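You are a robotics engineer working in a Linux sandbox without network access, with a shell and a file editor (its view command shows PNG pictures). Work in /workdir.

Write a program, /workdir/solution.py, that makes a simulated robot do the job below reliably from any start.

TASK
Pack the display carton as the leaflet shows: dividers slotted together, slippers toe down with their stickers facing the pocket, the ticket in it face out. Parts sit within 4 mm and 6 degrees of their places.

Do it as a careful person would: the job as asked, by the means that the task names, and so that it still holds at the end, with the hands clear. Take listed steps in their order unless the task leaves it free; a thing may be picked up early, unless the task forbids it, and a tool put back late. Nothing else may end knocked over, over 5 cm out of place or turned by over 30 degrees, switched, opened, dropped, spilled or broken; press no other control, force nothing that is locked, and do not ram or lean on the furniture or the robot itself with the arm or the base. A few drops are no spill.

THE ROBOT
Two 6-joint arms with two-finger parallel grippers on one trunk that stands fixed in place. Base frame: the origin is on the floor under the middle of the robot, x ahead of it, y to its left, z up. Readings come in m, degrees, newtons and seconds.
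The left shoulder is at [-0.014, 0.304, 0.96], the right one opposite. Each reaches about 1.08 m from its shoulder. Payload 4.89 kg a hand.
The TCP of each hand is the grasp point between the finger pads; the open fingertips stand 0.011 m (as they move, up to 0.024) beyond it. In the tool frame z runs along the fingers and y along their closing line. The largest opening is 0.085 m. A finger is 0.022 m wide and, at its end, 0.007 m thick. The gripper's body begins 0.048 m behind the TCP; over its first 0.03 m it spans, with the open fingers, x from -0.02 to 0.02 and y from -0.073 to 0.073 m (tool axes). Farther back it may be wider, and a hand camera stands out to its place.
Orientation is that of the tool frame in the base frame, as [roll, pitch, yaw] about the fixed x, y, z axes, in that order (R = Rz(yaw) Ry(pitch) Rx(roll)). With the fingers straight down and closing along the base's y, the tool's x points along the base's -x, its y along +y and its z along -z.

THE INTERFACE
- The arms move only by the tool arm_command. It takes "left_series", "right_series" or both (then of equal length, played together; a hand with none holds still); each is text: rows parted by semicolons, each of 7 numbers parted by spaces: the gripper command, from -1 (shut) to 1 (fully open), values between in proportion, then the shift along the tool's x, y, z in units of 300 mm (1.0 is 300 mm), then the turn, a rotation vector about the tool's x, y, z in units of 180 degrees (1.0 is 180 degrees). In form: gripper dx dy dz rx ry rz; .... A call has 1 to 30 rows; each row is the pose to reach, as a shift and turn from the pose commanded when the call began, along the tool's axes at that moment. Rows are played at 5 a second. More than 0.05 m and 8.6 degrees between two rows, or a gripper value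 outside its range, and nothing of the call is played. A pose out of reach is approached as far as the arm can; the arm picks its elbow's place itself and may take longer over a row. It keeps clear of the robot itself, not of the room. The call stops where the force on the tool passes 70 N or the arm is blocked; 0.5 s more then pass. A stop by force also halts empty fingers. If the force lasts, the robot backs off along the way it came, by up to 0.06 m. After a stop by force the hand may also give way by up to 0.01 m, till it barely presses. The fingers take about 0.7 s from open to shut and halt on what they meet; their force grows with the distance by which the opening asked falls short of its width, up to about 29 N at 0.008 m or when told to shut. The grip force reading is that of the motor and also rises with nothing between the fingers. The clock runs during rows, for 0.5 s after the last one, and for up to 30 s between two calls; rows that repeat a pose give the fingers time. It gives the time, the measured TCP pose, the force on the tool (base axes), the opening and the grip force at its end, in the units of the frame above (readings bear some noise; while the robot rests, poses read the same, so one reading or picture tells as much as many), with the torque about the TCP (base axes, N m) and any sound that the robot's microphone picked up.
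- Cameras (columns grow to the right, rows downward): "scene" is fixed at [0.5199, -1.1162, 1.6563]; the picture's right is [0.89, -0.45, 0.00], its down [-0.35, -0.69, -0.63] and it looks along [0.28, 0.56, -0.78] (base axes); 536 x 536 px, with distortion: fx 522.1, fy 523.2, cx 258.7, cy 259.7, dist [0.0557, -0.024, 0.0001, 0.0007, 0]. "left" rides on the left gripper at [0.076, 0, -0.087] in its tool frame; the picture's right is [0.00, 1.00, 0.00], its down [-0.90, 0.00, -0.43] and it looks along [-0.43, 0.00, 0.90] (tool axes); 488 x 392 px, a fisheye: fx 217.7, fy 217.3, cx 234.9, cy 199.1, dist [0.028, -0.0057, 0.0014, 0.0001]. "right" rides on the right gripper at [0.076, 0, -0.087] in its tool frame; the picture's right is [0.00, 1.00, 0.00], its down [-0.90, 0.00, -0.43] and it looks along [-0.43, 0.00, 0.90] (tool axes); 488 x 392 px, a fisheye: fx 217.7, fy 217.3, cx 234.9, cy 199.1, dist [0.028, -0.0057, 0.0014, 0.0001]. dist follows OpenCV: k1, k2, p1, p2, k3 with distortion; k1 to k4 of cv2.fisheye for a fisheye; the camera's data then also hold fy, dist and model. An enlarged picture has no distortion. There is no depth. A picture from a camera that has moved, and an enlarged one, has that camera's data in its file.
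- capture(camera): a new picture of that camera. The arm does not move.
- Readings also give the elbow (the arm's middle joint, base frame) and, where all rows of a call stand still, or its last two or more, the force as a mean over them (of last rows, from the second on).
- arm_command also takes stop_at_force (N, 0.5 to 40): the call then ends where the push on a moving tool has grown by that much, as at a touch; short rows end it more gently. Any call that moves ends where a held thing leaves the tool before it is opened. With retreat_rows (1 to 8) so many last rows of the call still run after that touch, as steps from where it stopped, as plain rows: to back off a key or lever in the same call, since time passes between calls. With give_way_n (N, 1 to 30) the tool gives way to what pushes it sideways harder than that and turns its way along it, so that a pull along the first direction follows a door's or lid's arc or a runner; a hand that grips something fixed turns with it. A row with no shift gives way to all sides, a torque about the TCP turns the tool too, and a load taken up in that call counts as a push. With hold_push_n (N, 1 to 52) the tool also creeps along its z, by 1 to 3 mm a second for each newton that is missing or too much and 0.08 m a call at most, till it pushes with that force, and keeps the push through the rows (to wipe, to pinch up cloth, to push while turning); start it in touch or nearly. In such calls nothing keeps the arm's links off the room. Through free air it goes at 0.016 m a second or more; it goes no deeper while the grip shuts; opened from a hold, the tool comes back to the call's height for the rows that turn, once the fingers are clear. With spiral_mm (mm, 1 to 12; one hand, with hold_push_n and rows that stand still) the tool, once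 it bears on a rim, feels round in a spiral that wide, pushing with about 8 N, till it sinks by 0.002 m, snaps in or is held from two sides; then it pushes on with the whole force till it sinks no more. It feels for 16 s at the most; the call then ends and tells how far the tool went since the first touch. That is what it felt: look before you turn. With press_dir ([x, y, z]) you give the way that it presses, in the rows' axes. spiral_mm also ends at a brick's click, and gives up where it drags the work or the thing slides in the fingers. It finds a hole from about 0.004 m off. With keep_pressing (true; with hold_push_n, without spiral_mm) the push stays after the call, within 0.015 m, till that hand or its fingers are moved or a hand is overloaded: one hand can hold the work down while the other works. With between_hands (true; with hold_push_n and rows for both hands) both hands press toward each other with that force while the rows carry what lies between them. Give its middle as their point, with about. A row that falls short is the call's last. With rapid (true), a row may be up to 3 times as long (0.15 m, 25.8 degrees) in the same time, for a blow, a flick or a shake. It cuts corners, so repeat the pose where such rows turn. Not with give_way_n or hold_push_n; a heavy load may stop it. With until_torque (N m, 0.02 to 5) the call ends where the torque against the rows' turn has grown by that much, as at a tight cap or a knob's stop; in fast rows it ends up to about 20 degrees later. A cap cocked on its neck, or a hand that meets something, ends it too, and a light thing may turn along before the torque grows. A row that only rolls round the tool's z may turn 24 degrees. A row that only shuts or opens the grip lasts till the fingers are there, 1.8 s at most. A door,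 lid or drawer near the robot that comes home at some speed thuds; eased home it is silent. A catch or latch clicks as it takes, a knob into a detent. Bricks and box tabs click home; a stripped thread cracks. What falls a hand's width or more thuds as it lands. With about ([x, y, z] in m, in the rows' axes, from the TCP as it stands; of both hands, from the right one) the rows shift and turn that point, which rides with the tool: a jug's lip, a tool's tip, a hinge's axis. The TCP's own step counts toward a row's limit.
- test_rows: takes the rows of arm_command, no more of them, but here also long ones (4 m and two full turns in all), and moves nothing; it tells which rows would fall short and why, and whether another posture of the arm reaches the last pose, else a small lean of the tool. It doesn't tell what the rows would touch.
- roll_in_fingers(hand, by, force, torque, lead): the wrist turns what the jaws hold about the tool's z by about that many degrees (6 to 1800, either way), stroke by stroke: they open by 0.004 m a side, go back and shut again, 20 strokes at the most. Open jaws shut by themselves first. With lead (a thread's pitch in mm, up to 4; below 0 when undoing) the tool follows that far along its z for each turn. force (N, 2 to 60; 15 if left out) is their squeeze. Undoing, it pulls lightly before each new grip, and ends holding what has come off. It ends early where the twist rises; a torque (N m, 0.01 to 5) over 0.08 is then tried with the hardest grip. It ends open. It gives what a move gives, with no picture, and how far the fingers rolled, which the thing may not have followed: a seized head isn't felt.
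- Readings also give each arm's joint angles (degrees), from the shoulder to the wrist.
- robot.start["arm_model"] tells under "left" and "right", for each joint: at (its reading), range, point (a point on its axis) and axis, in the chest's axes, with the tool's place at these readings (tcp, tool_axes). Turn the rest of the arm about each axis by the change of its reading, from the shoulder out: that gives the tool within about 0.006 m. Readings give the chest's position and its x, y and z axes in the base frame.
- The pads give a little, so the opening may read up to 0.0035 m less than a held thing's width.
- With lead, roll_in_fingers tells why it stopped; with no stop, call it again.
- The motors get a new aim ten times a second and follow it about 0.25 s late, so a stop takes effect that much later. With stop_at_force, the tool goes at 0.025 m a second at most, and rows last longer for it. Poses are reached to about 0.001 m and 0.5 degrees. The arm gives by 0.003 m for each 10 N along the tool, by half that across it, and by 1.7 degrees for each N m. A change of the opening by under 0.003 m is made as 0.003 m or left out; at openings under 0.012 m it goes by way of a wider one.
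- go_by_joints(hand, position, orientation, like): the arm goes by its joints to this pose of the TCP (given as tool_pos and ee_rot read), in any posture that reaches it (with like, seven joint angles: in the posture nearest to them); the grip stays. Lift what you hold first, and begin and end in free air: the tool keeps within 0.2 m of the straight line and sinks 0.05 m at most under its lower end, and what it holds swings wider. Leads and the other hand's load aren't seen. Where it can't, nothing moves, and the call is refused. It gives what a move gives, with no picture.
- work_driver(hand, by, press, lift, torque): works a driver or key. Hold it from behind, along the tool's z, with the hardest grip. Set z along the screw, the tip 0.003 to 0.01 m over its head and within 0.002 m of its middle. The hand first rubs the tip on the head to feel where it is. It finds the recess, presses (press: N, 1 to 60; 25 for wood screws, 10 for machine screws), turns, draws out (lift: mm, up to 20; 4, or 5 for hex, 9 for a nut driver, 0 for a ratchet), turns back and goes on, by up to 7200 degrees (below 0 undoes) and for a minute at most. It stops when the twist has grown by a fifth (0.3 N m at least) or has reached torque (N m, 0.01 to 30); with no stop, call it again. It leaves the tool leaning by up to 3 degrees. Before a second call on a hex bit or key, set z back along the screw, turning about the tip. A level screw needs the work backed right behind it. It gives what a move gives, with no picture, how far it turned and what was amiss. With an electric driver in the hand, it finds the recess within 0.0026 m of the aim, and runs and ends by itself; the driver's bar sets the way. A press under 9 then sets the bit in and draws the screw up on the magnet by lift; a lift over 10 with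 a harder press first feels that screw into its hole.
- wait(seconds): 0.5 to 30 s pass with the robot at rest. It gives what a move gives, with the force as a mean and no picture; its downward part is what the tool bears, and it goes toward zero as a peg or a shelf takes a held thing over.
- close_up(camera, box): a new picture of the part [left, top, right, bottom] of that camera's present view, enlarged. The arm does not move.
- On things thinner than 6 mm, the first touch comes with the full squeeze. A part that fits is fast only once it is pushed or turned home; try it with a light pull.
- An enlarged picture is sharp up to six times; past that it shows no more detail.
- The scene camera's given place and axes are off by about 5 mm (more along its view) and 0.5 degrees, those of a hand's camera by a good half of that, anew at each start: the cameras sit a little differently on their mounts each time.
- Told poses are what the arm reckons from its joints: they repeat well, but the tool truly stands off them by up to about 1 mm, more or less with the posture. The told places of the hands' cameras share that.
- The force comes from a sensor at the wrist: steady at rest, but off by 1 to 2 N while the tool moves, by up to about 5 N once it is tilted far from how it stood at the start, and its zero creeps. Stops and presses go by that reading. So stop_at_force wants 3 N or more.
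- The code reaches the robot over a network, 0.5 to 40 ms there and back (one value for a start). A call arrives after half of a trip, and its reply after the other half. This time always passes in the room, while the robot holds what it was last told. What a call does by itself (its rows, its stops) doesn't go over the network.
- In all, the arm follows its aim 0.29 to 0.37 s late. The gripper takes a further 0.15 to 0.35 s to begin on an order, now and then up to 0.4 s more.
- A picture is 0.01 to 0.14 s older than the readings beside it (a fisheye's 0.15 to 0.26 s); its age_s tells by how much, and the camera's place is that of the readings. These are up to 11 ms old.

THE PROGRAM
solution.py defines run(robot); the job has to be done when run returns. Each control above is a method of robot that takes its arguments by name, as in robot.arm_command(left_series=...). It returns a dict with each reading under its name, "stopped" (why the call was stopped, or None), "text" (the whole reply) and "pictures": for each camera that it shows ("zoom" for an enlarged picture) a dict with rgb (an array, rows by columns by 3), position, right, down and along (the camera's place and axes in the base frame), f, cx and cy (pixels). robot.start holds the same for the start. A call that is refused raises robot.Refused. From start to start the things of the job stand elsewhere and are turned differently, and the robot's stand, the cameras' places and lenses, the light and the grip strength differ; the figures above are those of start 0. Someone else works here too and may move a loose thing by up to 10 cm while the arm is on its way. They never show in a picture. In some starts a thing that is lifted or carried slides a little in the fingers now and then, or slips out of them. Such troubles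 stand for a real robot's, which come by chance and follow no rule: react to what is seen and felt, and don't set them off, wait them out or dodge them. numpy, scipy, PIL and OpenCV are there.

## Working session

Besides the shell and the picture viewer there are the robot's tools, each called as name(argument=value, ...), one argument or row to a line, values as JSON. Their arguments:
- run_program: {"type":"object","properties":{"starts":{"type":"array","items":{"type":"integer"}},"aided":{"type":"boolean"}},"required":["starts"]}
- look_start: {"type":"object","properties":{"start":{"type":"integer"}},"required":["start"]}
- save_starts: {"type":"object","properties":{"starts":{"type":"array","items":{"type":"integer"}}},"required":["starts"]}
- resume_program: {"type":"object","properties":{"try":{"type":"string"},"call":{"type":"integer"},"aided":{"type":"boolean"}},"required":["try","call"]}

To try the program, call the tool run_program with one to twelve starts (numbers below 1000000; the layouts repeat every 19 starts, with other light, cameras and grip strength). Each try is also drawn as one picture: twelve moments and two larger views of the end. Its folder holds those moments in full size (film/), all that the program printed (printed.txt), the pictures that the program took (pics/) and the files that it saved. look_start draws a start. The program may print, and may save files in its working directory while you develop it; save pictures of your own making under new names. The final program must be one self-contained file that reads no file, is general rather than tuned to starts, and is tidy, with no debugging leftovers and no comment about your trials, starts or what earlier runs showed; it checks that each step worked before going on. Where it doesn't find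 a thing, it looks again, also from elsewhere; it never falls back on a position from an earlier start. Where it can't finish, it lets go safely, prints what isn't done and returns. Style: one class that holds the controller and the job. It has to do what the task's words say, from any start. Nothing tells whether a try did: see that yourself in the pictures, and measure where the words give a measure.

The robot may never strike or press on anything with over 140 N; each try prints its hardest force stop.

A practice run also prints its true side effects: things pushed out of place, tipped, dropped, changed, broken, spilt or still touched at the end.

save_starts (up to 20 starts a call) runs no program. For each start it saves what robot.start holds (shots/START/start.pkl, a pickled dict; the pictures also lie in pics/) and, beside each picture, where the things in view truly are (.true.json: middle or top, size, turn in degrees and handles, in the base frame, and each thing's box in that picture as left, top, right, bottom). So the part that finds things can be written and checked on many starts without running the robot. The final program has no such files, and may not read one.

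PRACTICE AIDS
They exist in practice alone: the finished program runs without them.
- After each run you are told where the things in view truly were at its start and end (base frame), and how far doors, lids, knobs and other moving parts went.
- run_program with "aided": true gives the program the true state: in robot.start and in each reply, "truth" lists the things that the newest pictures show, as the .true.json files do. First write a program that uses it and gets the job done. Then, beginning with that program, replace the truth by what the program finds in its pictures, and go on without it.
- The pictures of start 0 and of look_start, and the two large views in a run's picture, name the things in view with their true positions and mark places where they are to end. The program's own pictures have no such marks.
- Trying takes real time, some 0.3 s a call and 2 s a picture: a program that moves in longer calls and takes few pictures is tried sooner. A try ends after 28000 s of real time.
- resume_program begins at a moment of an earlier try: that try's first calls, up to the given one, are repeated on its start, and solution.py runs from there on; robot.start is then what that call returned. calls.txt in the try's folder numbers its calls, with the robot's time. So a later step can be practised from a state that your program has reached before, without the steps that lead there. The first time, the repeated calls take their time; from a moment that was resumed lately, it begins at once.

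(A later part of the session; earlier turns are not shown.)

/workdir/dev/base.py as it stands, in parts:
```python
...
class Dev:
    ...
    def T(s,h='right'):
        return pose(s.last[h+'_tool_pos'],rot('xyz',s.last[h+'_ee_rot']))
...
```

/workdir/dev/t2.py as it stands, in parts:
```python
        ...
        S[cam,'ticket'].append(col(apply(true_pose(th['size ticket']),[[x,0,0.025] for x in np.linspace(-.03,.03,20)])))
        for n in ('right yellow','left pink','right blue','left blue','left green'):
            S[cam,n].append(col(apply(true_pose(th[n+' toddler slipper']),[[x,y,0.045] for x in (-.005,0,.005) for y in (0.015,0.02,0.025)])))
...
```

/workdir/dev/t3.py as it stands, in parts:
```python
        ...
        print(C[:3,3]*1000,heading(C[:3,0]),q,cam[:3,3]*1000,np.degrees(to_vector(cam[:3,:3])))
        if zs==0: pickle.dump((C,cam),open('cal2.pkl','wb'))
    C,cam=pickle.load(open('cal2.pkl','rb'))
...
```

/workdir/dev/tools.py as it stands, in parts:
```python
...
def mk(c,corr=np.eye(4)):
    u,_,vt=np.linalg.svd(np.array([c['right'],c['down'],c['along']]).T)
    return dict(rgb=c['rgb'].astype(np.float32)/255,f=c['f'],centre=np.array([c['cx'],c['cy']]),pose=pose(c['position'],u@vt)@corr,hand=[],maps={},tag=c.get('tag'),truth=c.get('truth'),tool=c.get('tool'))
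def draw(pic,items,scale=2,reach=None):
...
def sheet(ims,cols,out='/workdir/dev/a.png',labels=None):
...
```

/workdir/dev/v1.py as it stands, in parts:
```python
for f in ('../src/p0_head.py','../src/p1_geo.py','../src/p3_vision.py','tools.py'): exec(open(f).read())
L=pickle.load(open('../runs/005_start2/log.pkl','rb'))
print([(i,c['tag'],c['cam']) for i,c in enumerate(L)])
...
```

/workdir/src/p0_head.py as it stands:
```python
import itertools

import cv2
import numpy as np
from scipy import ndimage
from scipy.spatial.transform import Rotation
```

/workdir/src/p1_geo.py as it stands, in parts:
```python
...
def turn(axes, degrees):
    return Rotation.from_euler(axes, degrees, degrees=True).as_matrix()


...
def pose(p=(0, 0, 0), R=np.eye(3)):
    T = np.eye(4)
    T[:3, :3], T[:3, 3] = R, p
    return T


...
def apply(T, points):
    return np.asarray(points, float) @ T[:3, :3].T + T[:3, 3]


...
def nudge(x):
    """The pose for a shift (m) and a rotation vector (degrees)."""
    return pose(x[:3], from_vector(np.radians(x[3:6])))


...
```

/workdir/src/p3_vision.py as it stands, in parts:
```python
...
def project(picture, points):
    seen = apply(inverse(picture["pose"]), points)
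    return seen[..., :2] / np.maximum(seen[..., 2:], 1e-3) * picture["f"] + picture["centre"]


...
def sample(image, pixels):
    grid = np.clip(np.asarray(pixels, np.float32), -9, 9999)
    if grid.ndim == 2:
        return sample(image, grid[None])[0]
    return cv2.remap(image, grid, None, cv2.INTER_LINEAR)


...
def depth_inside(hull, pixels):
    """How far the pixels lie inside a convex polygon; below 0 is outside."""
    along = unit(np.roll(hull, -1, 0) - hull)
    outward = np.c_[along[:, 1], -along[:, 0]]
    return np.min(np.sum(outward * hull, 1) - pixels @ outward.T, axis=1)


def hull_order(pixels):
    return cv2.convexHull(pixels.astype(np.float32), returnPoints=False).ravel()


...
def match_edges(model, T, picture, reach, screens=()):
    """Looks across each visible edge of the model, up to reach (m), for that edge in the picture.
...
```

View /workdir/dev/a.png

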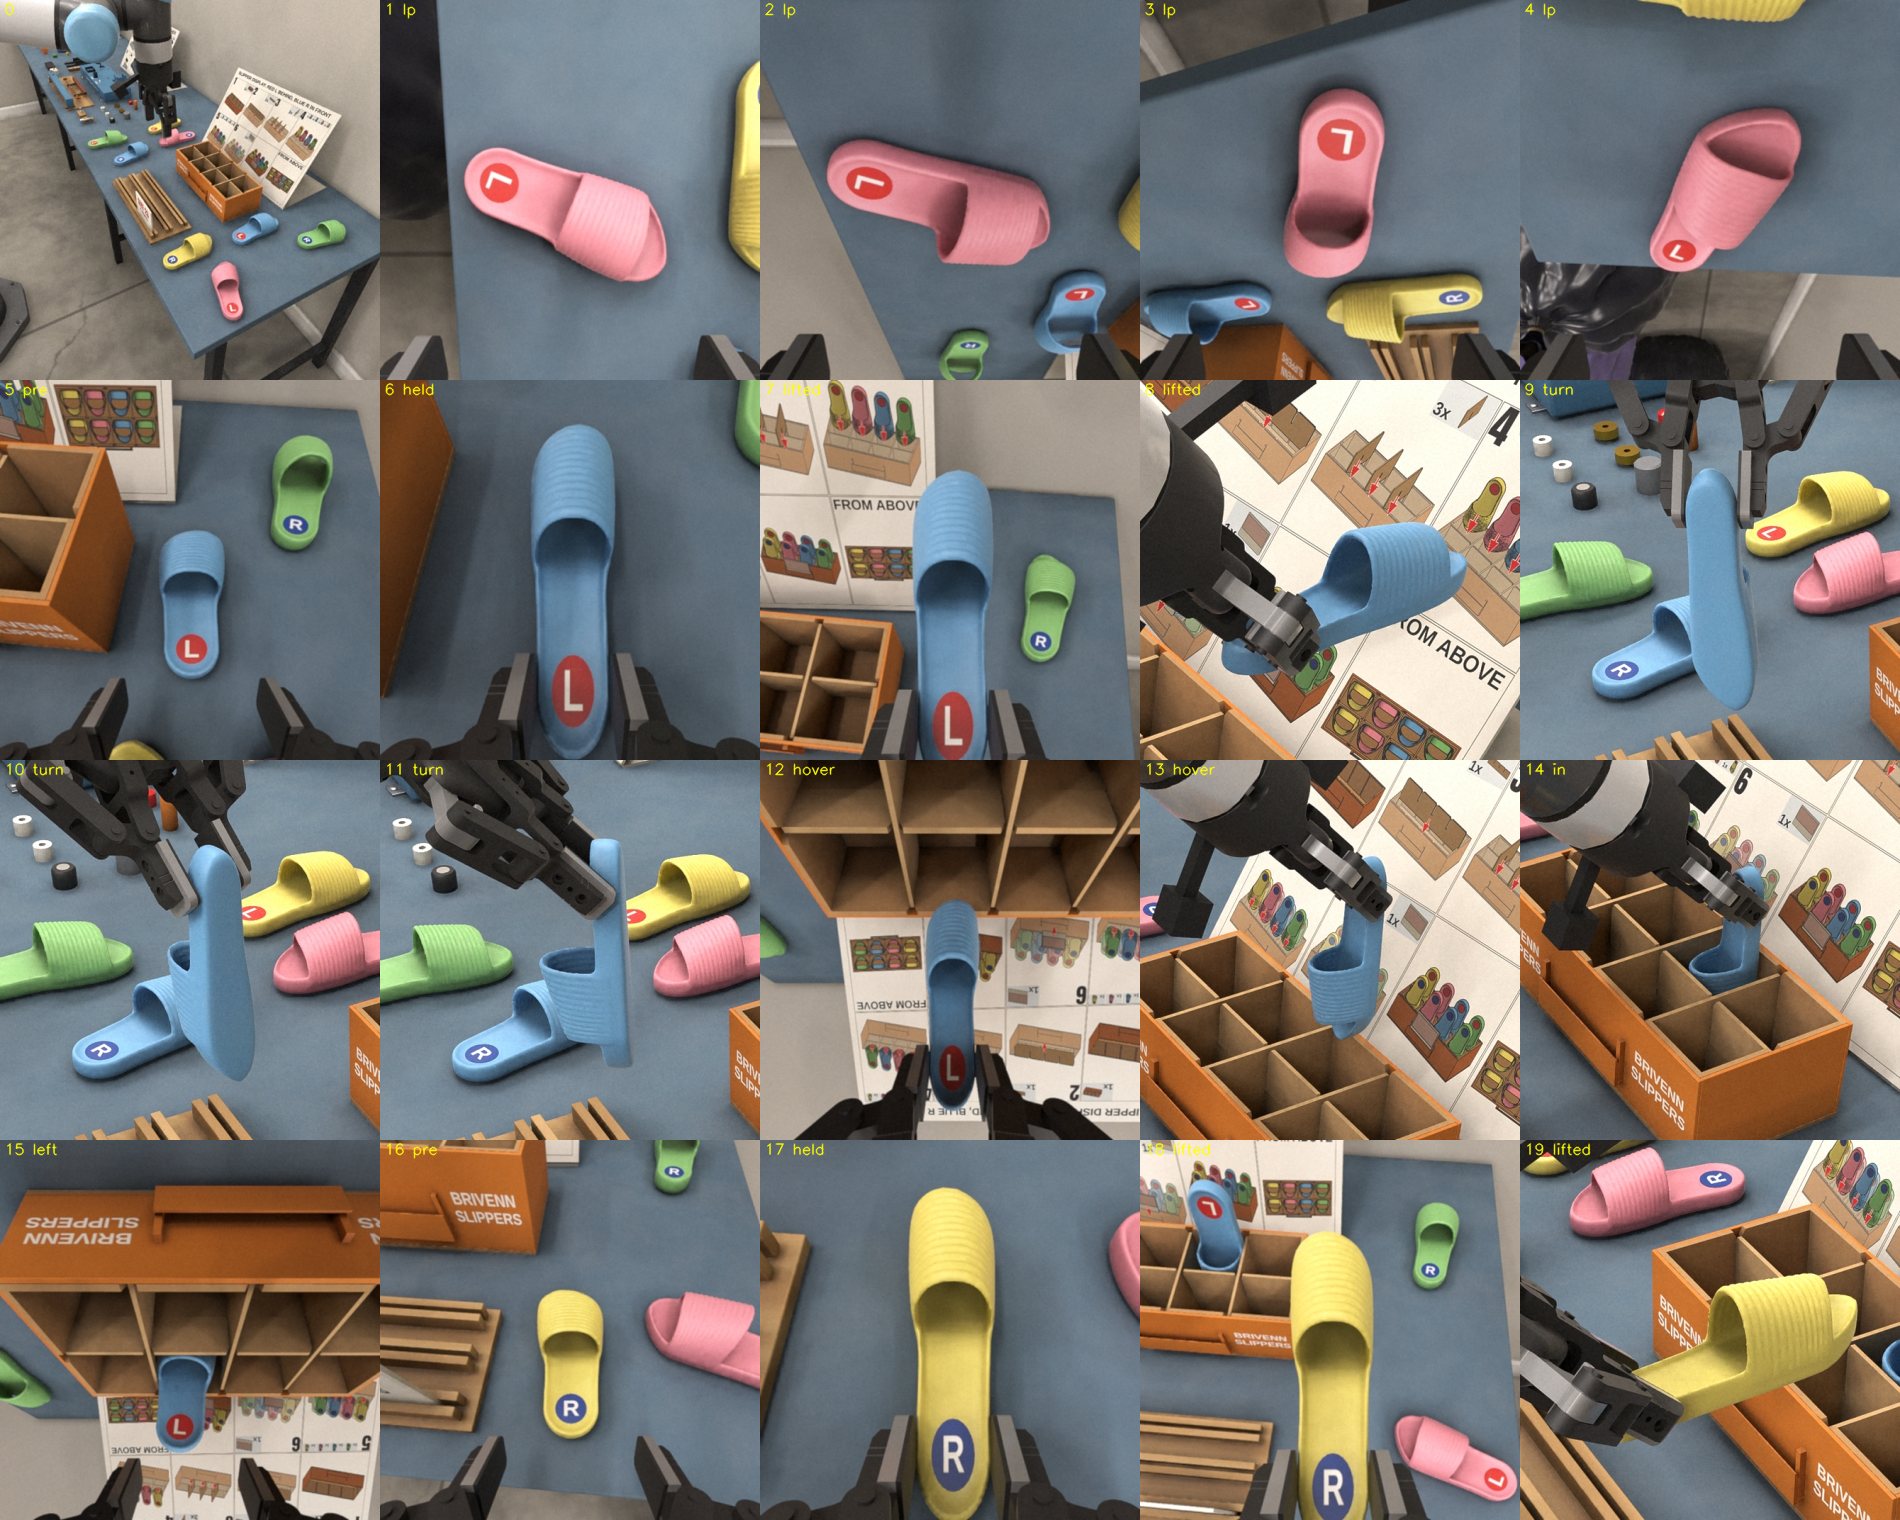

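```bash
cd /workdir/dev && cat > v2.py <<'E'
for f in ('../src/p0_head.py','../src/p1_geo.py','../src/p3_vision.py','tools.py'): exec(open(f).read())
L=pickle.load(open('../runs/005_start2/log.pkl','rb'))
C,cam=pickle.load(open('cal2.pkl','rb'))
P=[mk(c,cam) for c in L]
t=[t for t in L[1]['truth'] if t['name'].startswith('left pink')][0]; print(t)
S=pose([*t['centre'][:2],0.74],turn('z',t['yaw']))
def ortho(p,S,z,res=0.0002):
    xs=np.arange(-0.045,0.045,res); ys=np.arange(0.09,-0.09,-res)
    X,Y=np.meshgrid(xs,ys)
    im=(sample(p['rgb'],project(p,apply(S,np.dstack([X,Y,X*0+z]))))*255).astype(np.uint8)
    for v in range(-40,41,10): cv2.line(im,(int((v/1000+0.045)/res),0),(int((v/1000+0.045)/res),999),(0,0,0),1)
    for v in range(-80,81,10):
        cv2.line(im,(0,int((0.09-v/1000)/res)),(999,int((0.09-v/1000)/res)),(0,0,0),1); cv2.putText(im,str(v),(0,int((0.09-v/1000)/res)),0,0.4,(255,255,0))
    return im
sheet([ortho(P[1],S,0.014),cv2.resize(P[11]['rgb'][90:460,200:400],None,fx=2.4,fy=2.4,interpolation=cv2.INTER_CUBIC),cv2.resize(P[4]['rgb'][110:370,150:380],None,fx=2.4,fy=2.4,interpolation=cv2.INTER_CUBIC)],3)
E
python3 v2.py
```

```text
{'name': 'left pink toddler slipper', 'centre': [0.73, -0.783, 0.766], 'size': [0.062, 0.151, 0.052], 'yaw': -22.0, 'tilt': 0, 'foot_top_z': [0.74, 0.792]}
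```

View /workdir/dev/a.png

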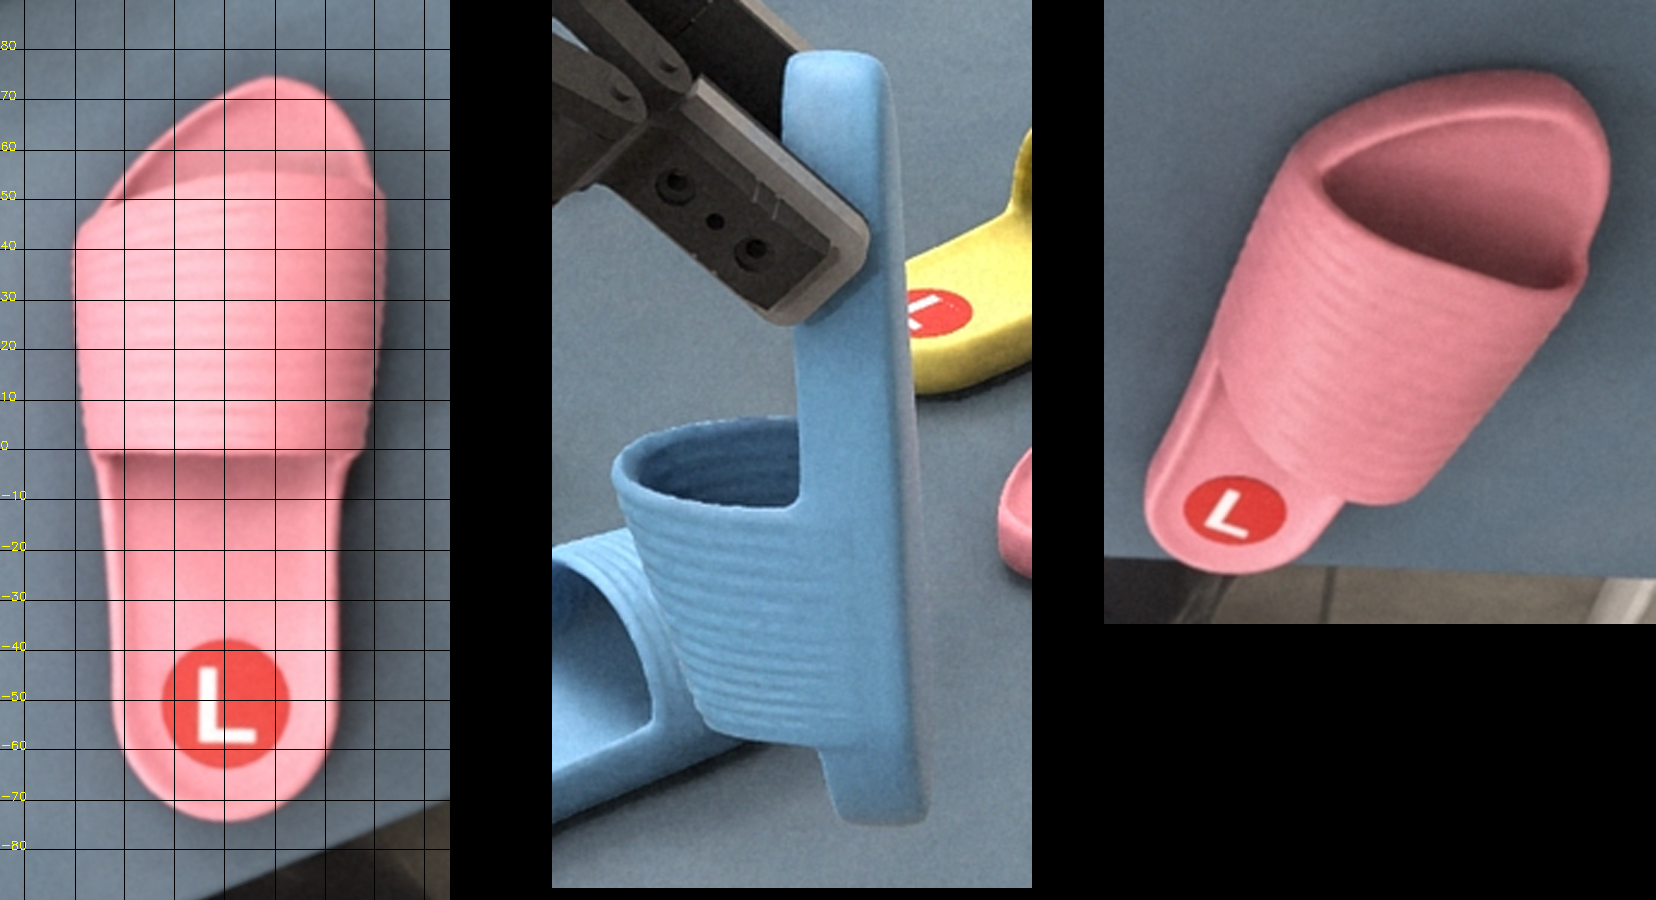

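```bash
cd /workdir/dev && cat > v3.py <<'E'
for f in ('../src/p0_head.py','../src/p1_geo.py','../src/p3_vision.py','tools.py'): exec(open(f).read())
from scipy.optimize import least_squares
COLOURS={'pink':(350,18,0.2),'yellow':(55,14,0.3),'green':(105,30,0.22),'blue':(207,15,0.33)}
L=pickle.load(open('../runs/005_start2/log.pkl','rb'))
C,cam=pickle.load(open('cal2.pkl','rb'))
P=[mk(c,cam) for c in L]
SOLE=np.array([(-75,-3,3),(-73,-9.5,9.5),(-68,-16,16),(-60,-21,21),(-50,-22.8,22.8),(-20,-23.5,23),(0,-26.5,26.5),(20,-29,30),(35,-30,31.5),(43,-27,31.5),(52,-21,30.5),(61,-12,27.5),(68,-4,23),(73,3,17),(75,8,12)],float)
STRAP=np.array([(-2,-26.5,26.5,52),(22,-29,30,44),(46,-25,31,37)],float)
def solids(sole,strap,ex,hand):
    zb,z0,z1,e=ex
    rings=[[(x,y,z) for x in (a,b) for z in (zb,z0+(z1-z0)*(y+75)/150)] for y,a,b in sole]
    t=np.linspace(0,np.pi,13)
    c=np.sign(np.cos(t))*np.abs(np.cos(t))**e; s=np.abs(np.sin(t))**e
    arch=[np.c_[(a+b)/2+(b-a)/2*c,y+0*t,15+(h-15)*s] for y,a,b,h in strap]
    return [np.vstack(p)*(hand,1,1)/1000 for p in (rings[:6],rings[5:7],rings[6:],arch)]
def tp(i,n):
    t=[t for t in L[i]['truth'] if t['name'].startswith(n)][0]
    return pose([*t['centre'][:2],0.74],turn('z',t['yaw']))
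obs=[(1,0),(2,0),(3,0),(4,0),(5,1),(16,2),(3,2),(5,3)]
things=[(tp(1,'left pink'),1,'pink'),(tp(5,'left blue'),1,'blue'),(tp(16,'right yellow'),-1,'yellow'),(tp(5,'right green'),-1,'green')]
x0=np.r_[SOLE.ravel(),STRAP.ravel(),2,18,15,0.85,np.zeros(12)]
sig=np.r_[np.tile([0.3,1,1],len(SOLE)),np.ones(12)*2,2,2,2,.2,np.ones(12)*0.5]
def unpack(x):
    n=SOLE.size
    d=x[-12:].reshape(4,3)
    return x[:n].reshape(-1,3),x[n:n+12].reshape(3,4),x[n+12:n+16],[T@nudge([a/1000,b/1000,0,0,0,c]) for (T,_,_),(a,b,c) in zip(things,d)]
x=x0.copy()
for reach in (0.004,0.003,0.002,0.0015):
    so,st,ex,Ts=unpack(x)
    M=[match_edges(dict(solids=solids(so,st,ex,things[k][1]),colour=things[k][2]),Ts[k],P[i],reach) for i,k in obs]
    def res(x):
        so,st,ex,Ts=unpack(x); r=[]
        for (i,k),m in zip(obs,M):
            fl=[project(P[i],apply(Ts[k],s)) for s in solids(so,st,ex,things[k][1])]
            r.append(np.max([depth_inside(f[hull_order(f)],m[2]) for f in fl],0)*m[4])
        return np.concatenate(r+[(x-x0)/sig])
    o=least_squares(res,x,loss='soft_l1',diff_step=None,x_scale=sig,max_nfev=12); x=o.x; print(o.cost,np.std(o.fun))
so,st,ex,Ts=unpack(x); print(so.round(1).tolist(),st.round(1).tolist(),ex,x[-12:])
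sheet([draw(P[i],[(dict(solids=solids(so,st,ex,things[k][1]),colour=things[k][2],tolerance=0.0003),Ts[k])],2,0.0012)[200:800,150:800] for i,k in obs[:6]],3)
E
python3 v3.py
```

```text
161.79957773137878 0.6386713933355569
139.7799652772353 0.6046681404757615
135.1973216526885 0.5951588170058753
135.1583281858933 0.5963155662353578
[[-73.9, -2.7, 2.1], [-71.9, -8.8, 8.8], [-67.8, -15.1, 15.2], [-59.8, -20.8, 20.7], [-50.2, -22.2, 22.5], [-19.9, -23.6, 21.9], [-0.0, -26.3, 24.6], [20.0, -27.9, 30.5], [35.0, -28.9, 31.7], [43.0, -27.6, 30.9], [52.0, -22.1, 29.6], [61.0, -13.9, 26.5], [68.1, -4.4, 22.6], [72.3, 3.6, 16.3], [73.5, 7.9, 11.7]] [[-0.7, -27.5, 27.5, 51.9], [36.7, -30.7, 31.9, 42.8], [48.8, -25.1, 31.4, 39.1]] [ 4.28 16.29 16.33  0.95] [-0.01  0.24 -0.06 -0.55  1.15 -0.01  0.66  0.23 -0.14  0.67  1.72 -0.59]
```

View /workdir/dev/a.png

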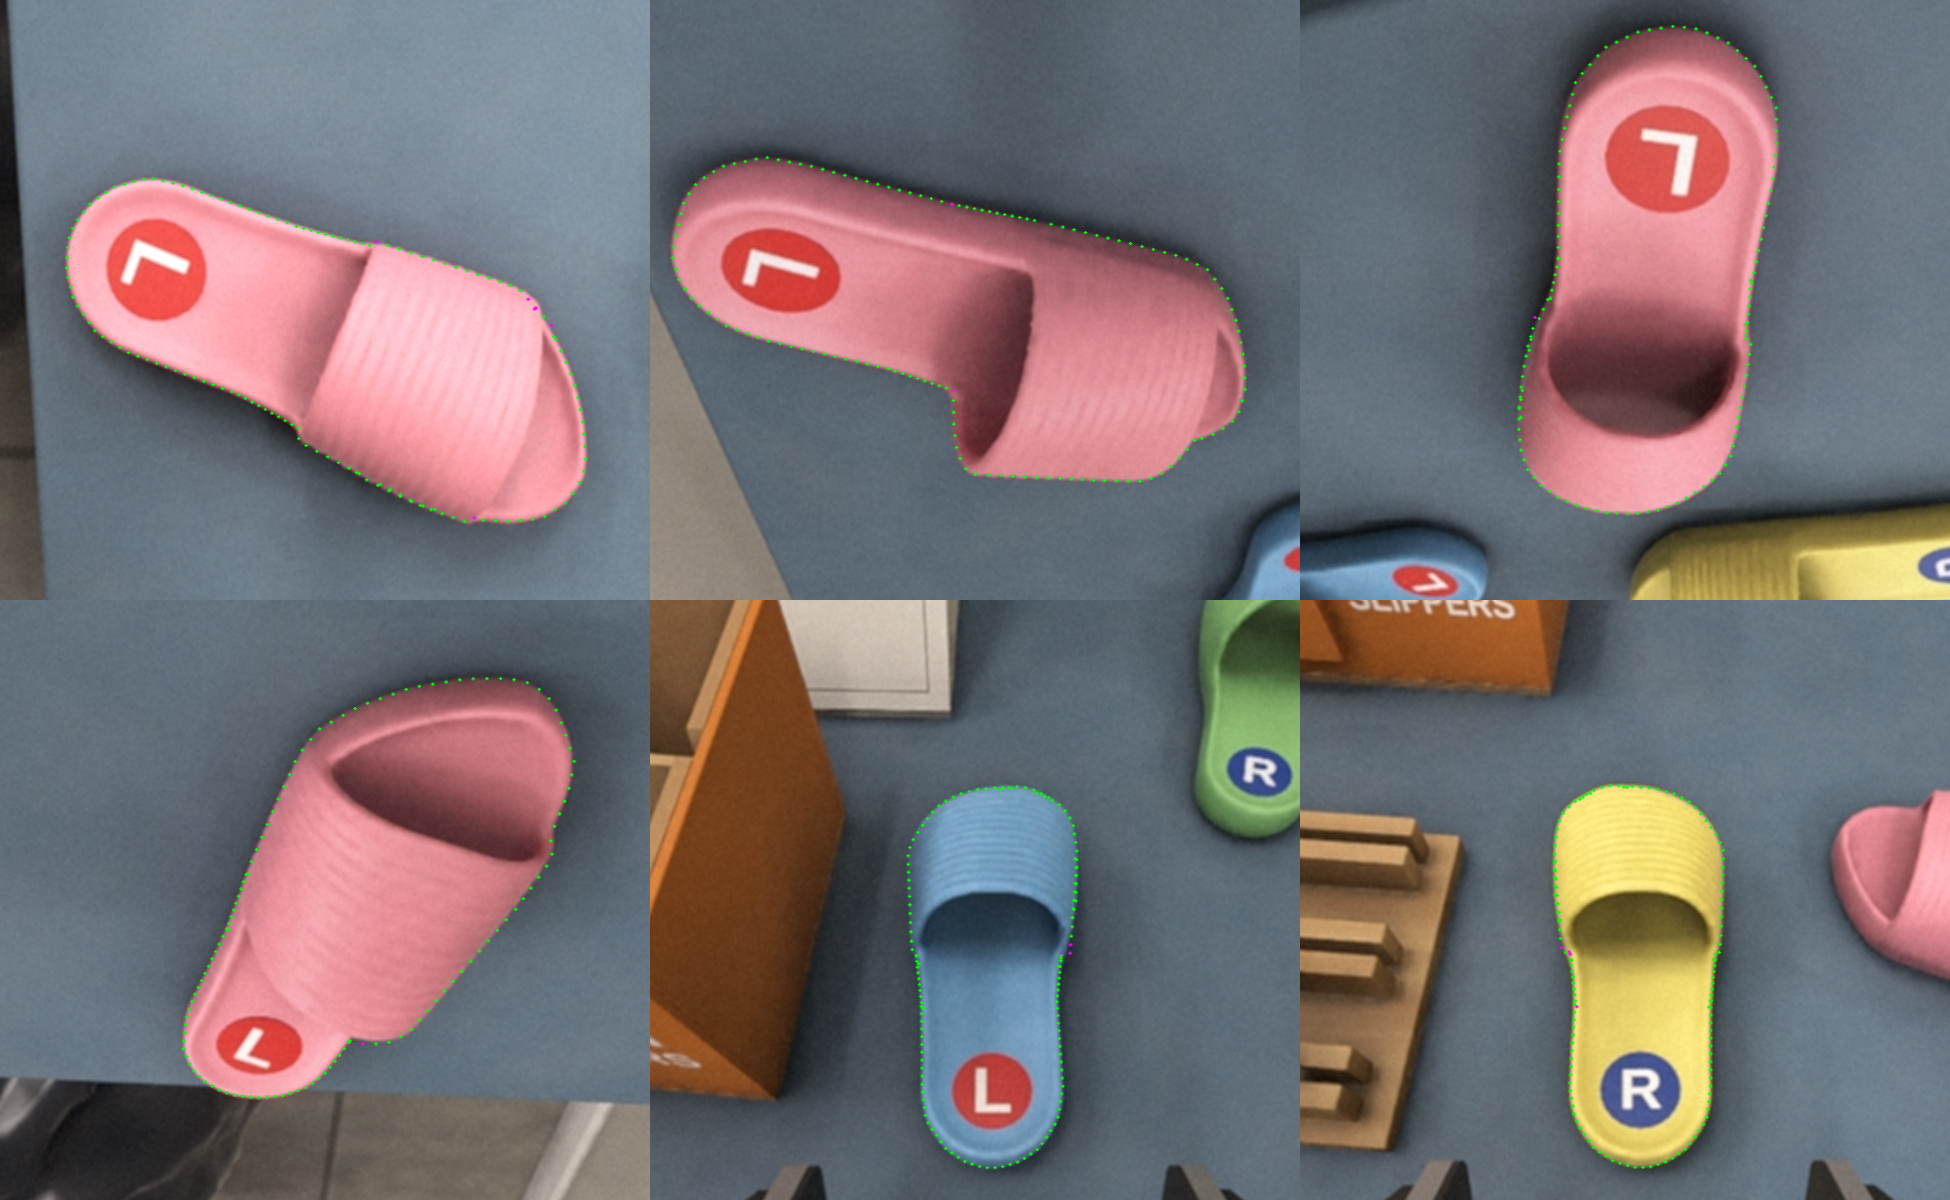

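```bash
cd /workdir && cut -c1-200 runs/010_start3/out.txt; cut -c1-200 runs/010_start21/out.txt; python3 - <<'E'
import json,glob,pickle,numpy as np
for s in range(19):
    t=json.load(open(glob.glob('shots/%d/pics/*scene.true.json'%s)[0]))['things']
    print(s,[(x['name'][:6],x['centre'][:2],x['yaw']) for x in t if x['name'] in('size ticket','display carton','leaflet')])
d=pickle.load(open('shots/0/start.pkl','rb')); print(d['arm_model']['right']); print({k:v for k,v in d['pictures']['right'].items() if k!='rgb'})
E
```

```text
in [-1.3  0.4  6.5] 0.0 90 h152 w29 | side [0.9, -0.3, -0.2] [6.7 1.1 5.5] 0.0 90 h151 w29 | side [1.5, -0.1, 0.1] [-8.3  1.7  6.5] 0.0 90 h152 w29 | [{'name': 'display carton', 'centre': [0.867, -0.4
o 0.0025 l 0.0 slow 0 [ 0.7  1.3 -0.5] 0.0 90 h151 w29 | free [ 4.7  1.2 -0.5] 0.0 90 h154 w66
o 0.0025 l 0.0 slow 1 [0.8 2.3 0.5] 0.0 90 h153 w29 |  [-0.3  1.4 -0.5] 0.0 90 h153 w48 | free [ 4.7  1.2 -0.5] 0.0 90 h156 w66
o 0.0010 l -2.0 slow 0 [-1.2  2.4  0.5] 0.0 90 h151 w29 | free [ 3.7  1.2 -0.5] 0.0 90 h155 w67
o 0.0010 l -2.0 slow 1 [-2.2  3.5  0.5] 0.0 89 h153 w29 |  [-3.2  2.5  0.5] 0.0 90 h151 w48 | free [ 2.8  2.3 -0.5] 1.0 90 h155 w66
o 0.0000 l -3.0 slow 0 [-4.2  3.5  0.5] 1.0 90 h153 w29 | free [ 0.8  3.3 -0.5] 1.0 90 h154 w67
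o 0.0000 l -3.0 slow 1 [-5.1  5.6  0.5] 1.0 90 h153 w29 |  [-5.2  4.6  0.5] 1.0 90 h153 w48 | free [-0.2  4.4 -0.5] 1.0 90 h154 w67
o 0.0000 l -4.5 slow 0 [-7.1  6.6  0.5] 1.0 90 h155 w29 | free [-1.1  6.4 -0.5] 1.0 90 h151 w67
o 0.0000 l -4.5 slow 1 [-8.   8.7  0.5] 0.0 90 h157 w29 |  [-7.   8.6  0.5] 0.0 90 h158 w48 | free [-7.   8.6  0.5] 0.0 90 h158 w66
o 0.0030 l -2.0 slow 0 [-5.   9.6 -0.5] 1.0 90 h159 w29 | free [-7.   9.6  0.5] 1.0 90 h159 w67
o 0.0000 l 0.0 slow 0 [-11.9  12.8   0.5] 4.0 90 h159 w30 | free [-6.9 12.6  0.5] 4.0 90 h156 w67
[{'name': 'display carton', 'centre': [0.878, -0.407, 0.782], 'size': [0.287, 0.135, 0.085], 'yaw': -95.0, 'tilt': 0, 'foot_top_z': [0.74, 0.825]}]
in [-1.5  1.   5.5] 0.0 90 h152 w28 | side [1.9, -0.6, -0.2] [ 7.5 -0.   5.5] 0.0 90 h152 w28 | side [1.9, -0.3, -0.2] [-9.5 -0.   5.5] 0.0 90 h152 w28 | [{'name': 'display carton', 'centre': [0.905, 
o 0.0025 l 0.0 slow 0 [ 1.5 -0.  -0.5] 0.0 90 h151 w28 | free [ 4.5 -0.  -0.5] 0.0 90 h155 w66
o 0.0025 l 0.0 slow 1 [ 1.5  1.  -0.5] 0.0 90 h153 w28 |  [ 0.5  1.  -0.5] 0.0 90 h154 w48 | free [ 4.5  1.  -1.5] 0.0 90 h157 w66
o 0.0010 l -2.0 slow 0 [-1.5  1.   0.5] 0.0 90 h153 w28 | free [ 3.5  1.  -0.5] 0.0 90 h156 w66
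o 0.0010 l -2.0 slow 1 [-1.5  1.   0.5] -1.0 89 h153 w28 |  [-1.5 -0.  -0.5] 0.0 90 h153 w49 | free [ 3.5 -0.  -1.5] 0.0 90 h157 w67
o 0.0000 l -3.0 slow 0 [-2.5 -0.   0.5] 0.0 90 h151 w28 | free [ 2.5 -0.  -0.5] 0.0 90 h155 w66
o 0.0000 l -3.0 slow 1 [-3.5  1.   0.5] 0.0 89 h152 w28 |  [-3.5 -1.   0.5] 0.0 90 h151 w49 | free [ 1.5 -1.  -0.5] 0.0 90 h155 w66
o 0.0000 l -4.5 slow 0 [-3.5 -0.   0.5] 0.0 90 h153 w28 | free [ 1.5 -0.  -0.5] 1.0 90 h154 w66
o 0.0000 l -4.5 slow 1 [-2.5 -0.   0.5] 1.0 90 h155 w28 |  [-2.5  1.   0.5] 1.0 90 h155 w48 | free [0.5 1.  0.5] 1.0 90 h153 w66
o 0.0030 l -2.0 slow 0 [0.5 1.  0.5] 0.0 90 h155 w28 | free [-0.5  1.   0.5] 0.0 90 h154 w67
o 0.0000 l 0.0 slow 0 [-2.5  3.   0.5] 0.0 89 h155 w28 | free [ 3.5  2.  -0.5] 0.0 90 h153 w66
[{'name': 'display carton', 'centre': [0.906, -0.449, 0.782], 'size': [0.287, 0.135, 0.085], 'yaw': -90.0, 'tilt': 0, 'foot_top_z': [0.74, 0.825]}]
0 [('displa', [0.912, -0.486], -76.0), ('size t', [0.648, -0.547], -90.0)]
1 [('displa', [0.899, -0.427], -79.0), ('size t', [0.648, -0.497], -90.0)]
2 [('displa', [0.905, -0.449], -90.0), ('size t', [0.648, -0.497], -90.0)]
3 [('displa', [0.867, -0.401], -92.0), ('size t', [0.648, -0.497], -90.0)]
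4 [('displa', [0.885, -0.406], -70.0), ('size t', [0.648, -0.497], -90.0)]
5 [('displa', [0.897, -0.443], 88.0), ('size t', [0.648, -0.547], -90.0)]
6 [('displa', [0.908, -0.442], -85.0), ('size t', [0.648, -0.497], -90.0)]
7 [('displa', [0.905, -0.43], -95.0), ('size t', [0.648, -0.497], -90.0)]
8 [('displa', [0.935, -0.472], -93.0), ('size t', [0.698, -0.547], -90.0)]
9 [('displa', [0.878, -0.474], -83.0), ('size t', [0.648, -0.547], -90.0)]
10 [('displa', [0.876, -0.428], -82.0), ('size t', [0.648, -0.497], -90.0)]
11 [('displa', [0.949, -0.376], -94.0), ('size t', [0.698, -0.497], -90.0)]
12 [('displa', [0.913, -0.453], -88.0), ('size t', [0.648, -0.547], -90.0)]
13 [('displa', [0.878, -0.404], -103.0), ('size t', [0.648, -0.497], -90.0)]
14 [('displa', [0.883, -0.429], -83.0), ('size t', [0.648, -0.497], -90.0)]
15 [('displa', [0.906, -0.431], -96.0), ('size t', [0.648, -0.497], -90.0)]
16 [('displa', [0.894, -0.441], -83.0), ('size t', [0.648, -0.497], -90.0)]
17 [('displa', [0.863, -0.386], -98.0), ('size t', [0.648, -0.447], -90.0)]
18 [('displa', [0.895, -0.44], -91.0), ('size t', [0.648, -0.547], -90.0)]
{'at': [-23.17, -17.01, 0.0, 115.29, 98.29, 90.0, -23.14], 'range': [[-170.0, 170.0], [-95.0, 112.0], [0.0, 0.0], [2.0, 164.0], [-66.0, 273.0], [-170.0, 170.0], [-175.0, 175.0]], 'point': [[0.06, -0.42, 0.0], [0.1143, -0.2931, 0.0], [0.1143, -0.2931, 0.0], [-0.0516, -0.3646, 0.4064], [0.3051, -0.5173, 0.35], [0.355, -0.4005, 0.35], [0.447, -0.4399, 0.25]], 'axis': [[0.0, 0.0, 1.0], [0.3934, 0.9194, 0.0], [0.0, 0.0, 0.0], [0.3934, 0.9194, 0.0], [-0.3934, -0.9194, 0.0], [-0.9194, 0.3934, -0.0003], [0.0002, -0.0001, -1.0]], 'slides': [False, False, False, False, False, False, False], 'tcp': [0.447, -0.4399, 0.108], 'tool_axes': [[-1.0, 0.0005, -0.0002], [0.0005, 1.0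, -0.0001], [0.0002, -0.0001, -1.0]]}
{'position': array([ 0.3708, -0.4402,  1.1543]), 'right': array([ 3.e-04,  1.e+00, -6.e-04]), 'down': array([0.9028, 0.    , 0.4302]), 'along': array([ 4.302e-01, -7.000e-04, -9.028e-01]), 'f': 217.7, 'cx': 234.9, 'cy': 199.1, 'fy': 217.3, 'dist': array([ 0.028 , -0.0057,  0.0014,  0.0001]), 'model': 'fisheye', 'age_s': 0.213}
```

```bash
cd /workdir/dev && cat > v1.py <<'E'
for f in ('../src/p0_head.py','../src/p1_geo.py','../src/p3_vision.py','tools.py'): exec(open(f).read())
L=pickle.load(open('../runs/003_start2/log.pkl','rb'))+pickle.load(open('../runs/004_start2/log.pkl','rb'))+pickle.load(open('../runs/005_start2/log.pkl','rb'))[27:]
print(len(L))
sheet([cv2.resize(c['rgb'],(320,320),interpolation=cv2.INTER_AREA) for c in L],6,labels=['%d %s'%(i,c['tag']) for i,c in enumerate(L)])
E
python3 v1.py
```

```text
49
```

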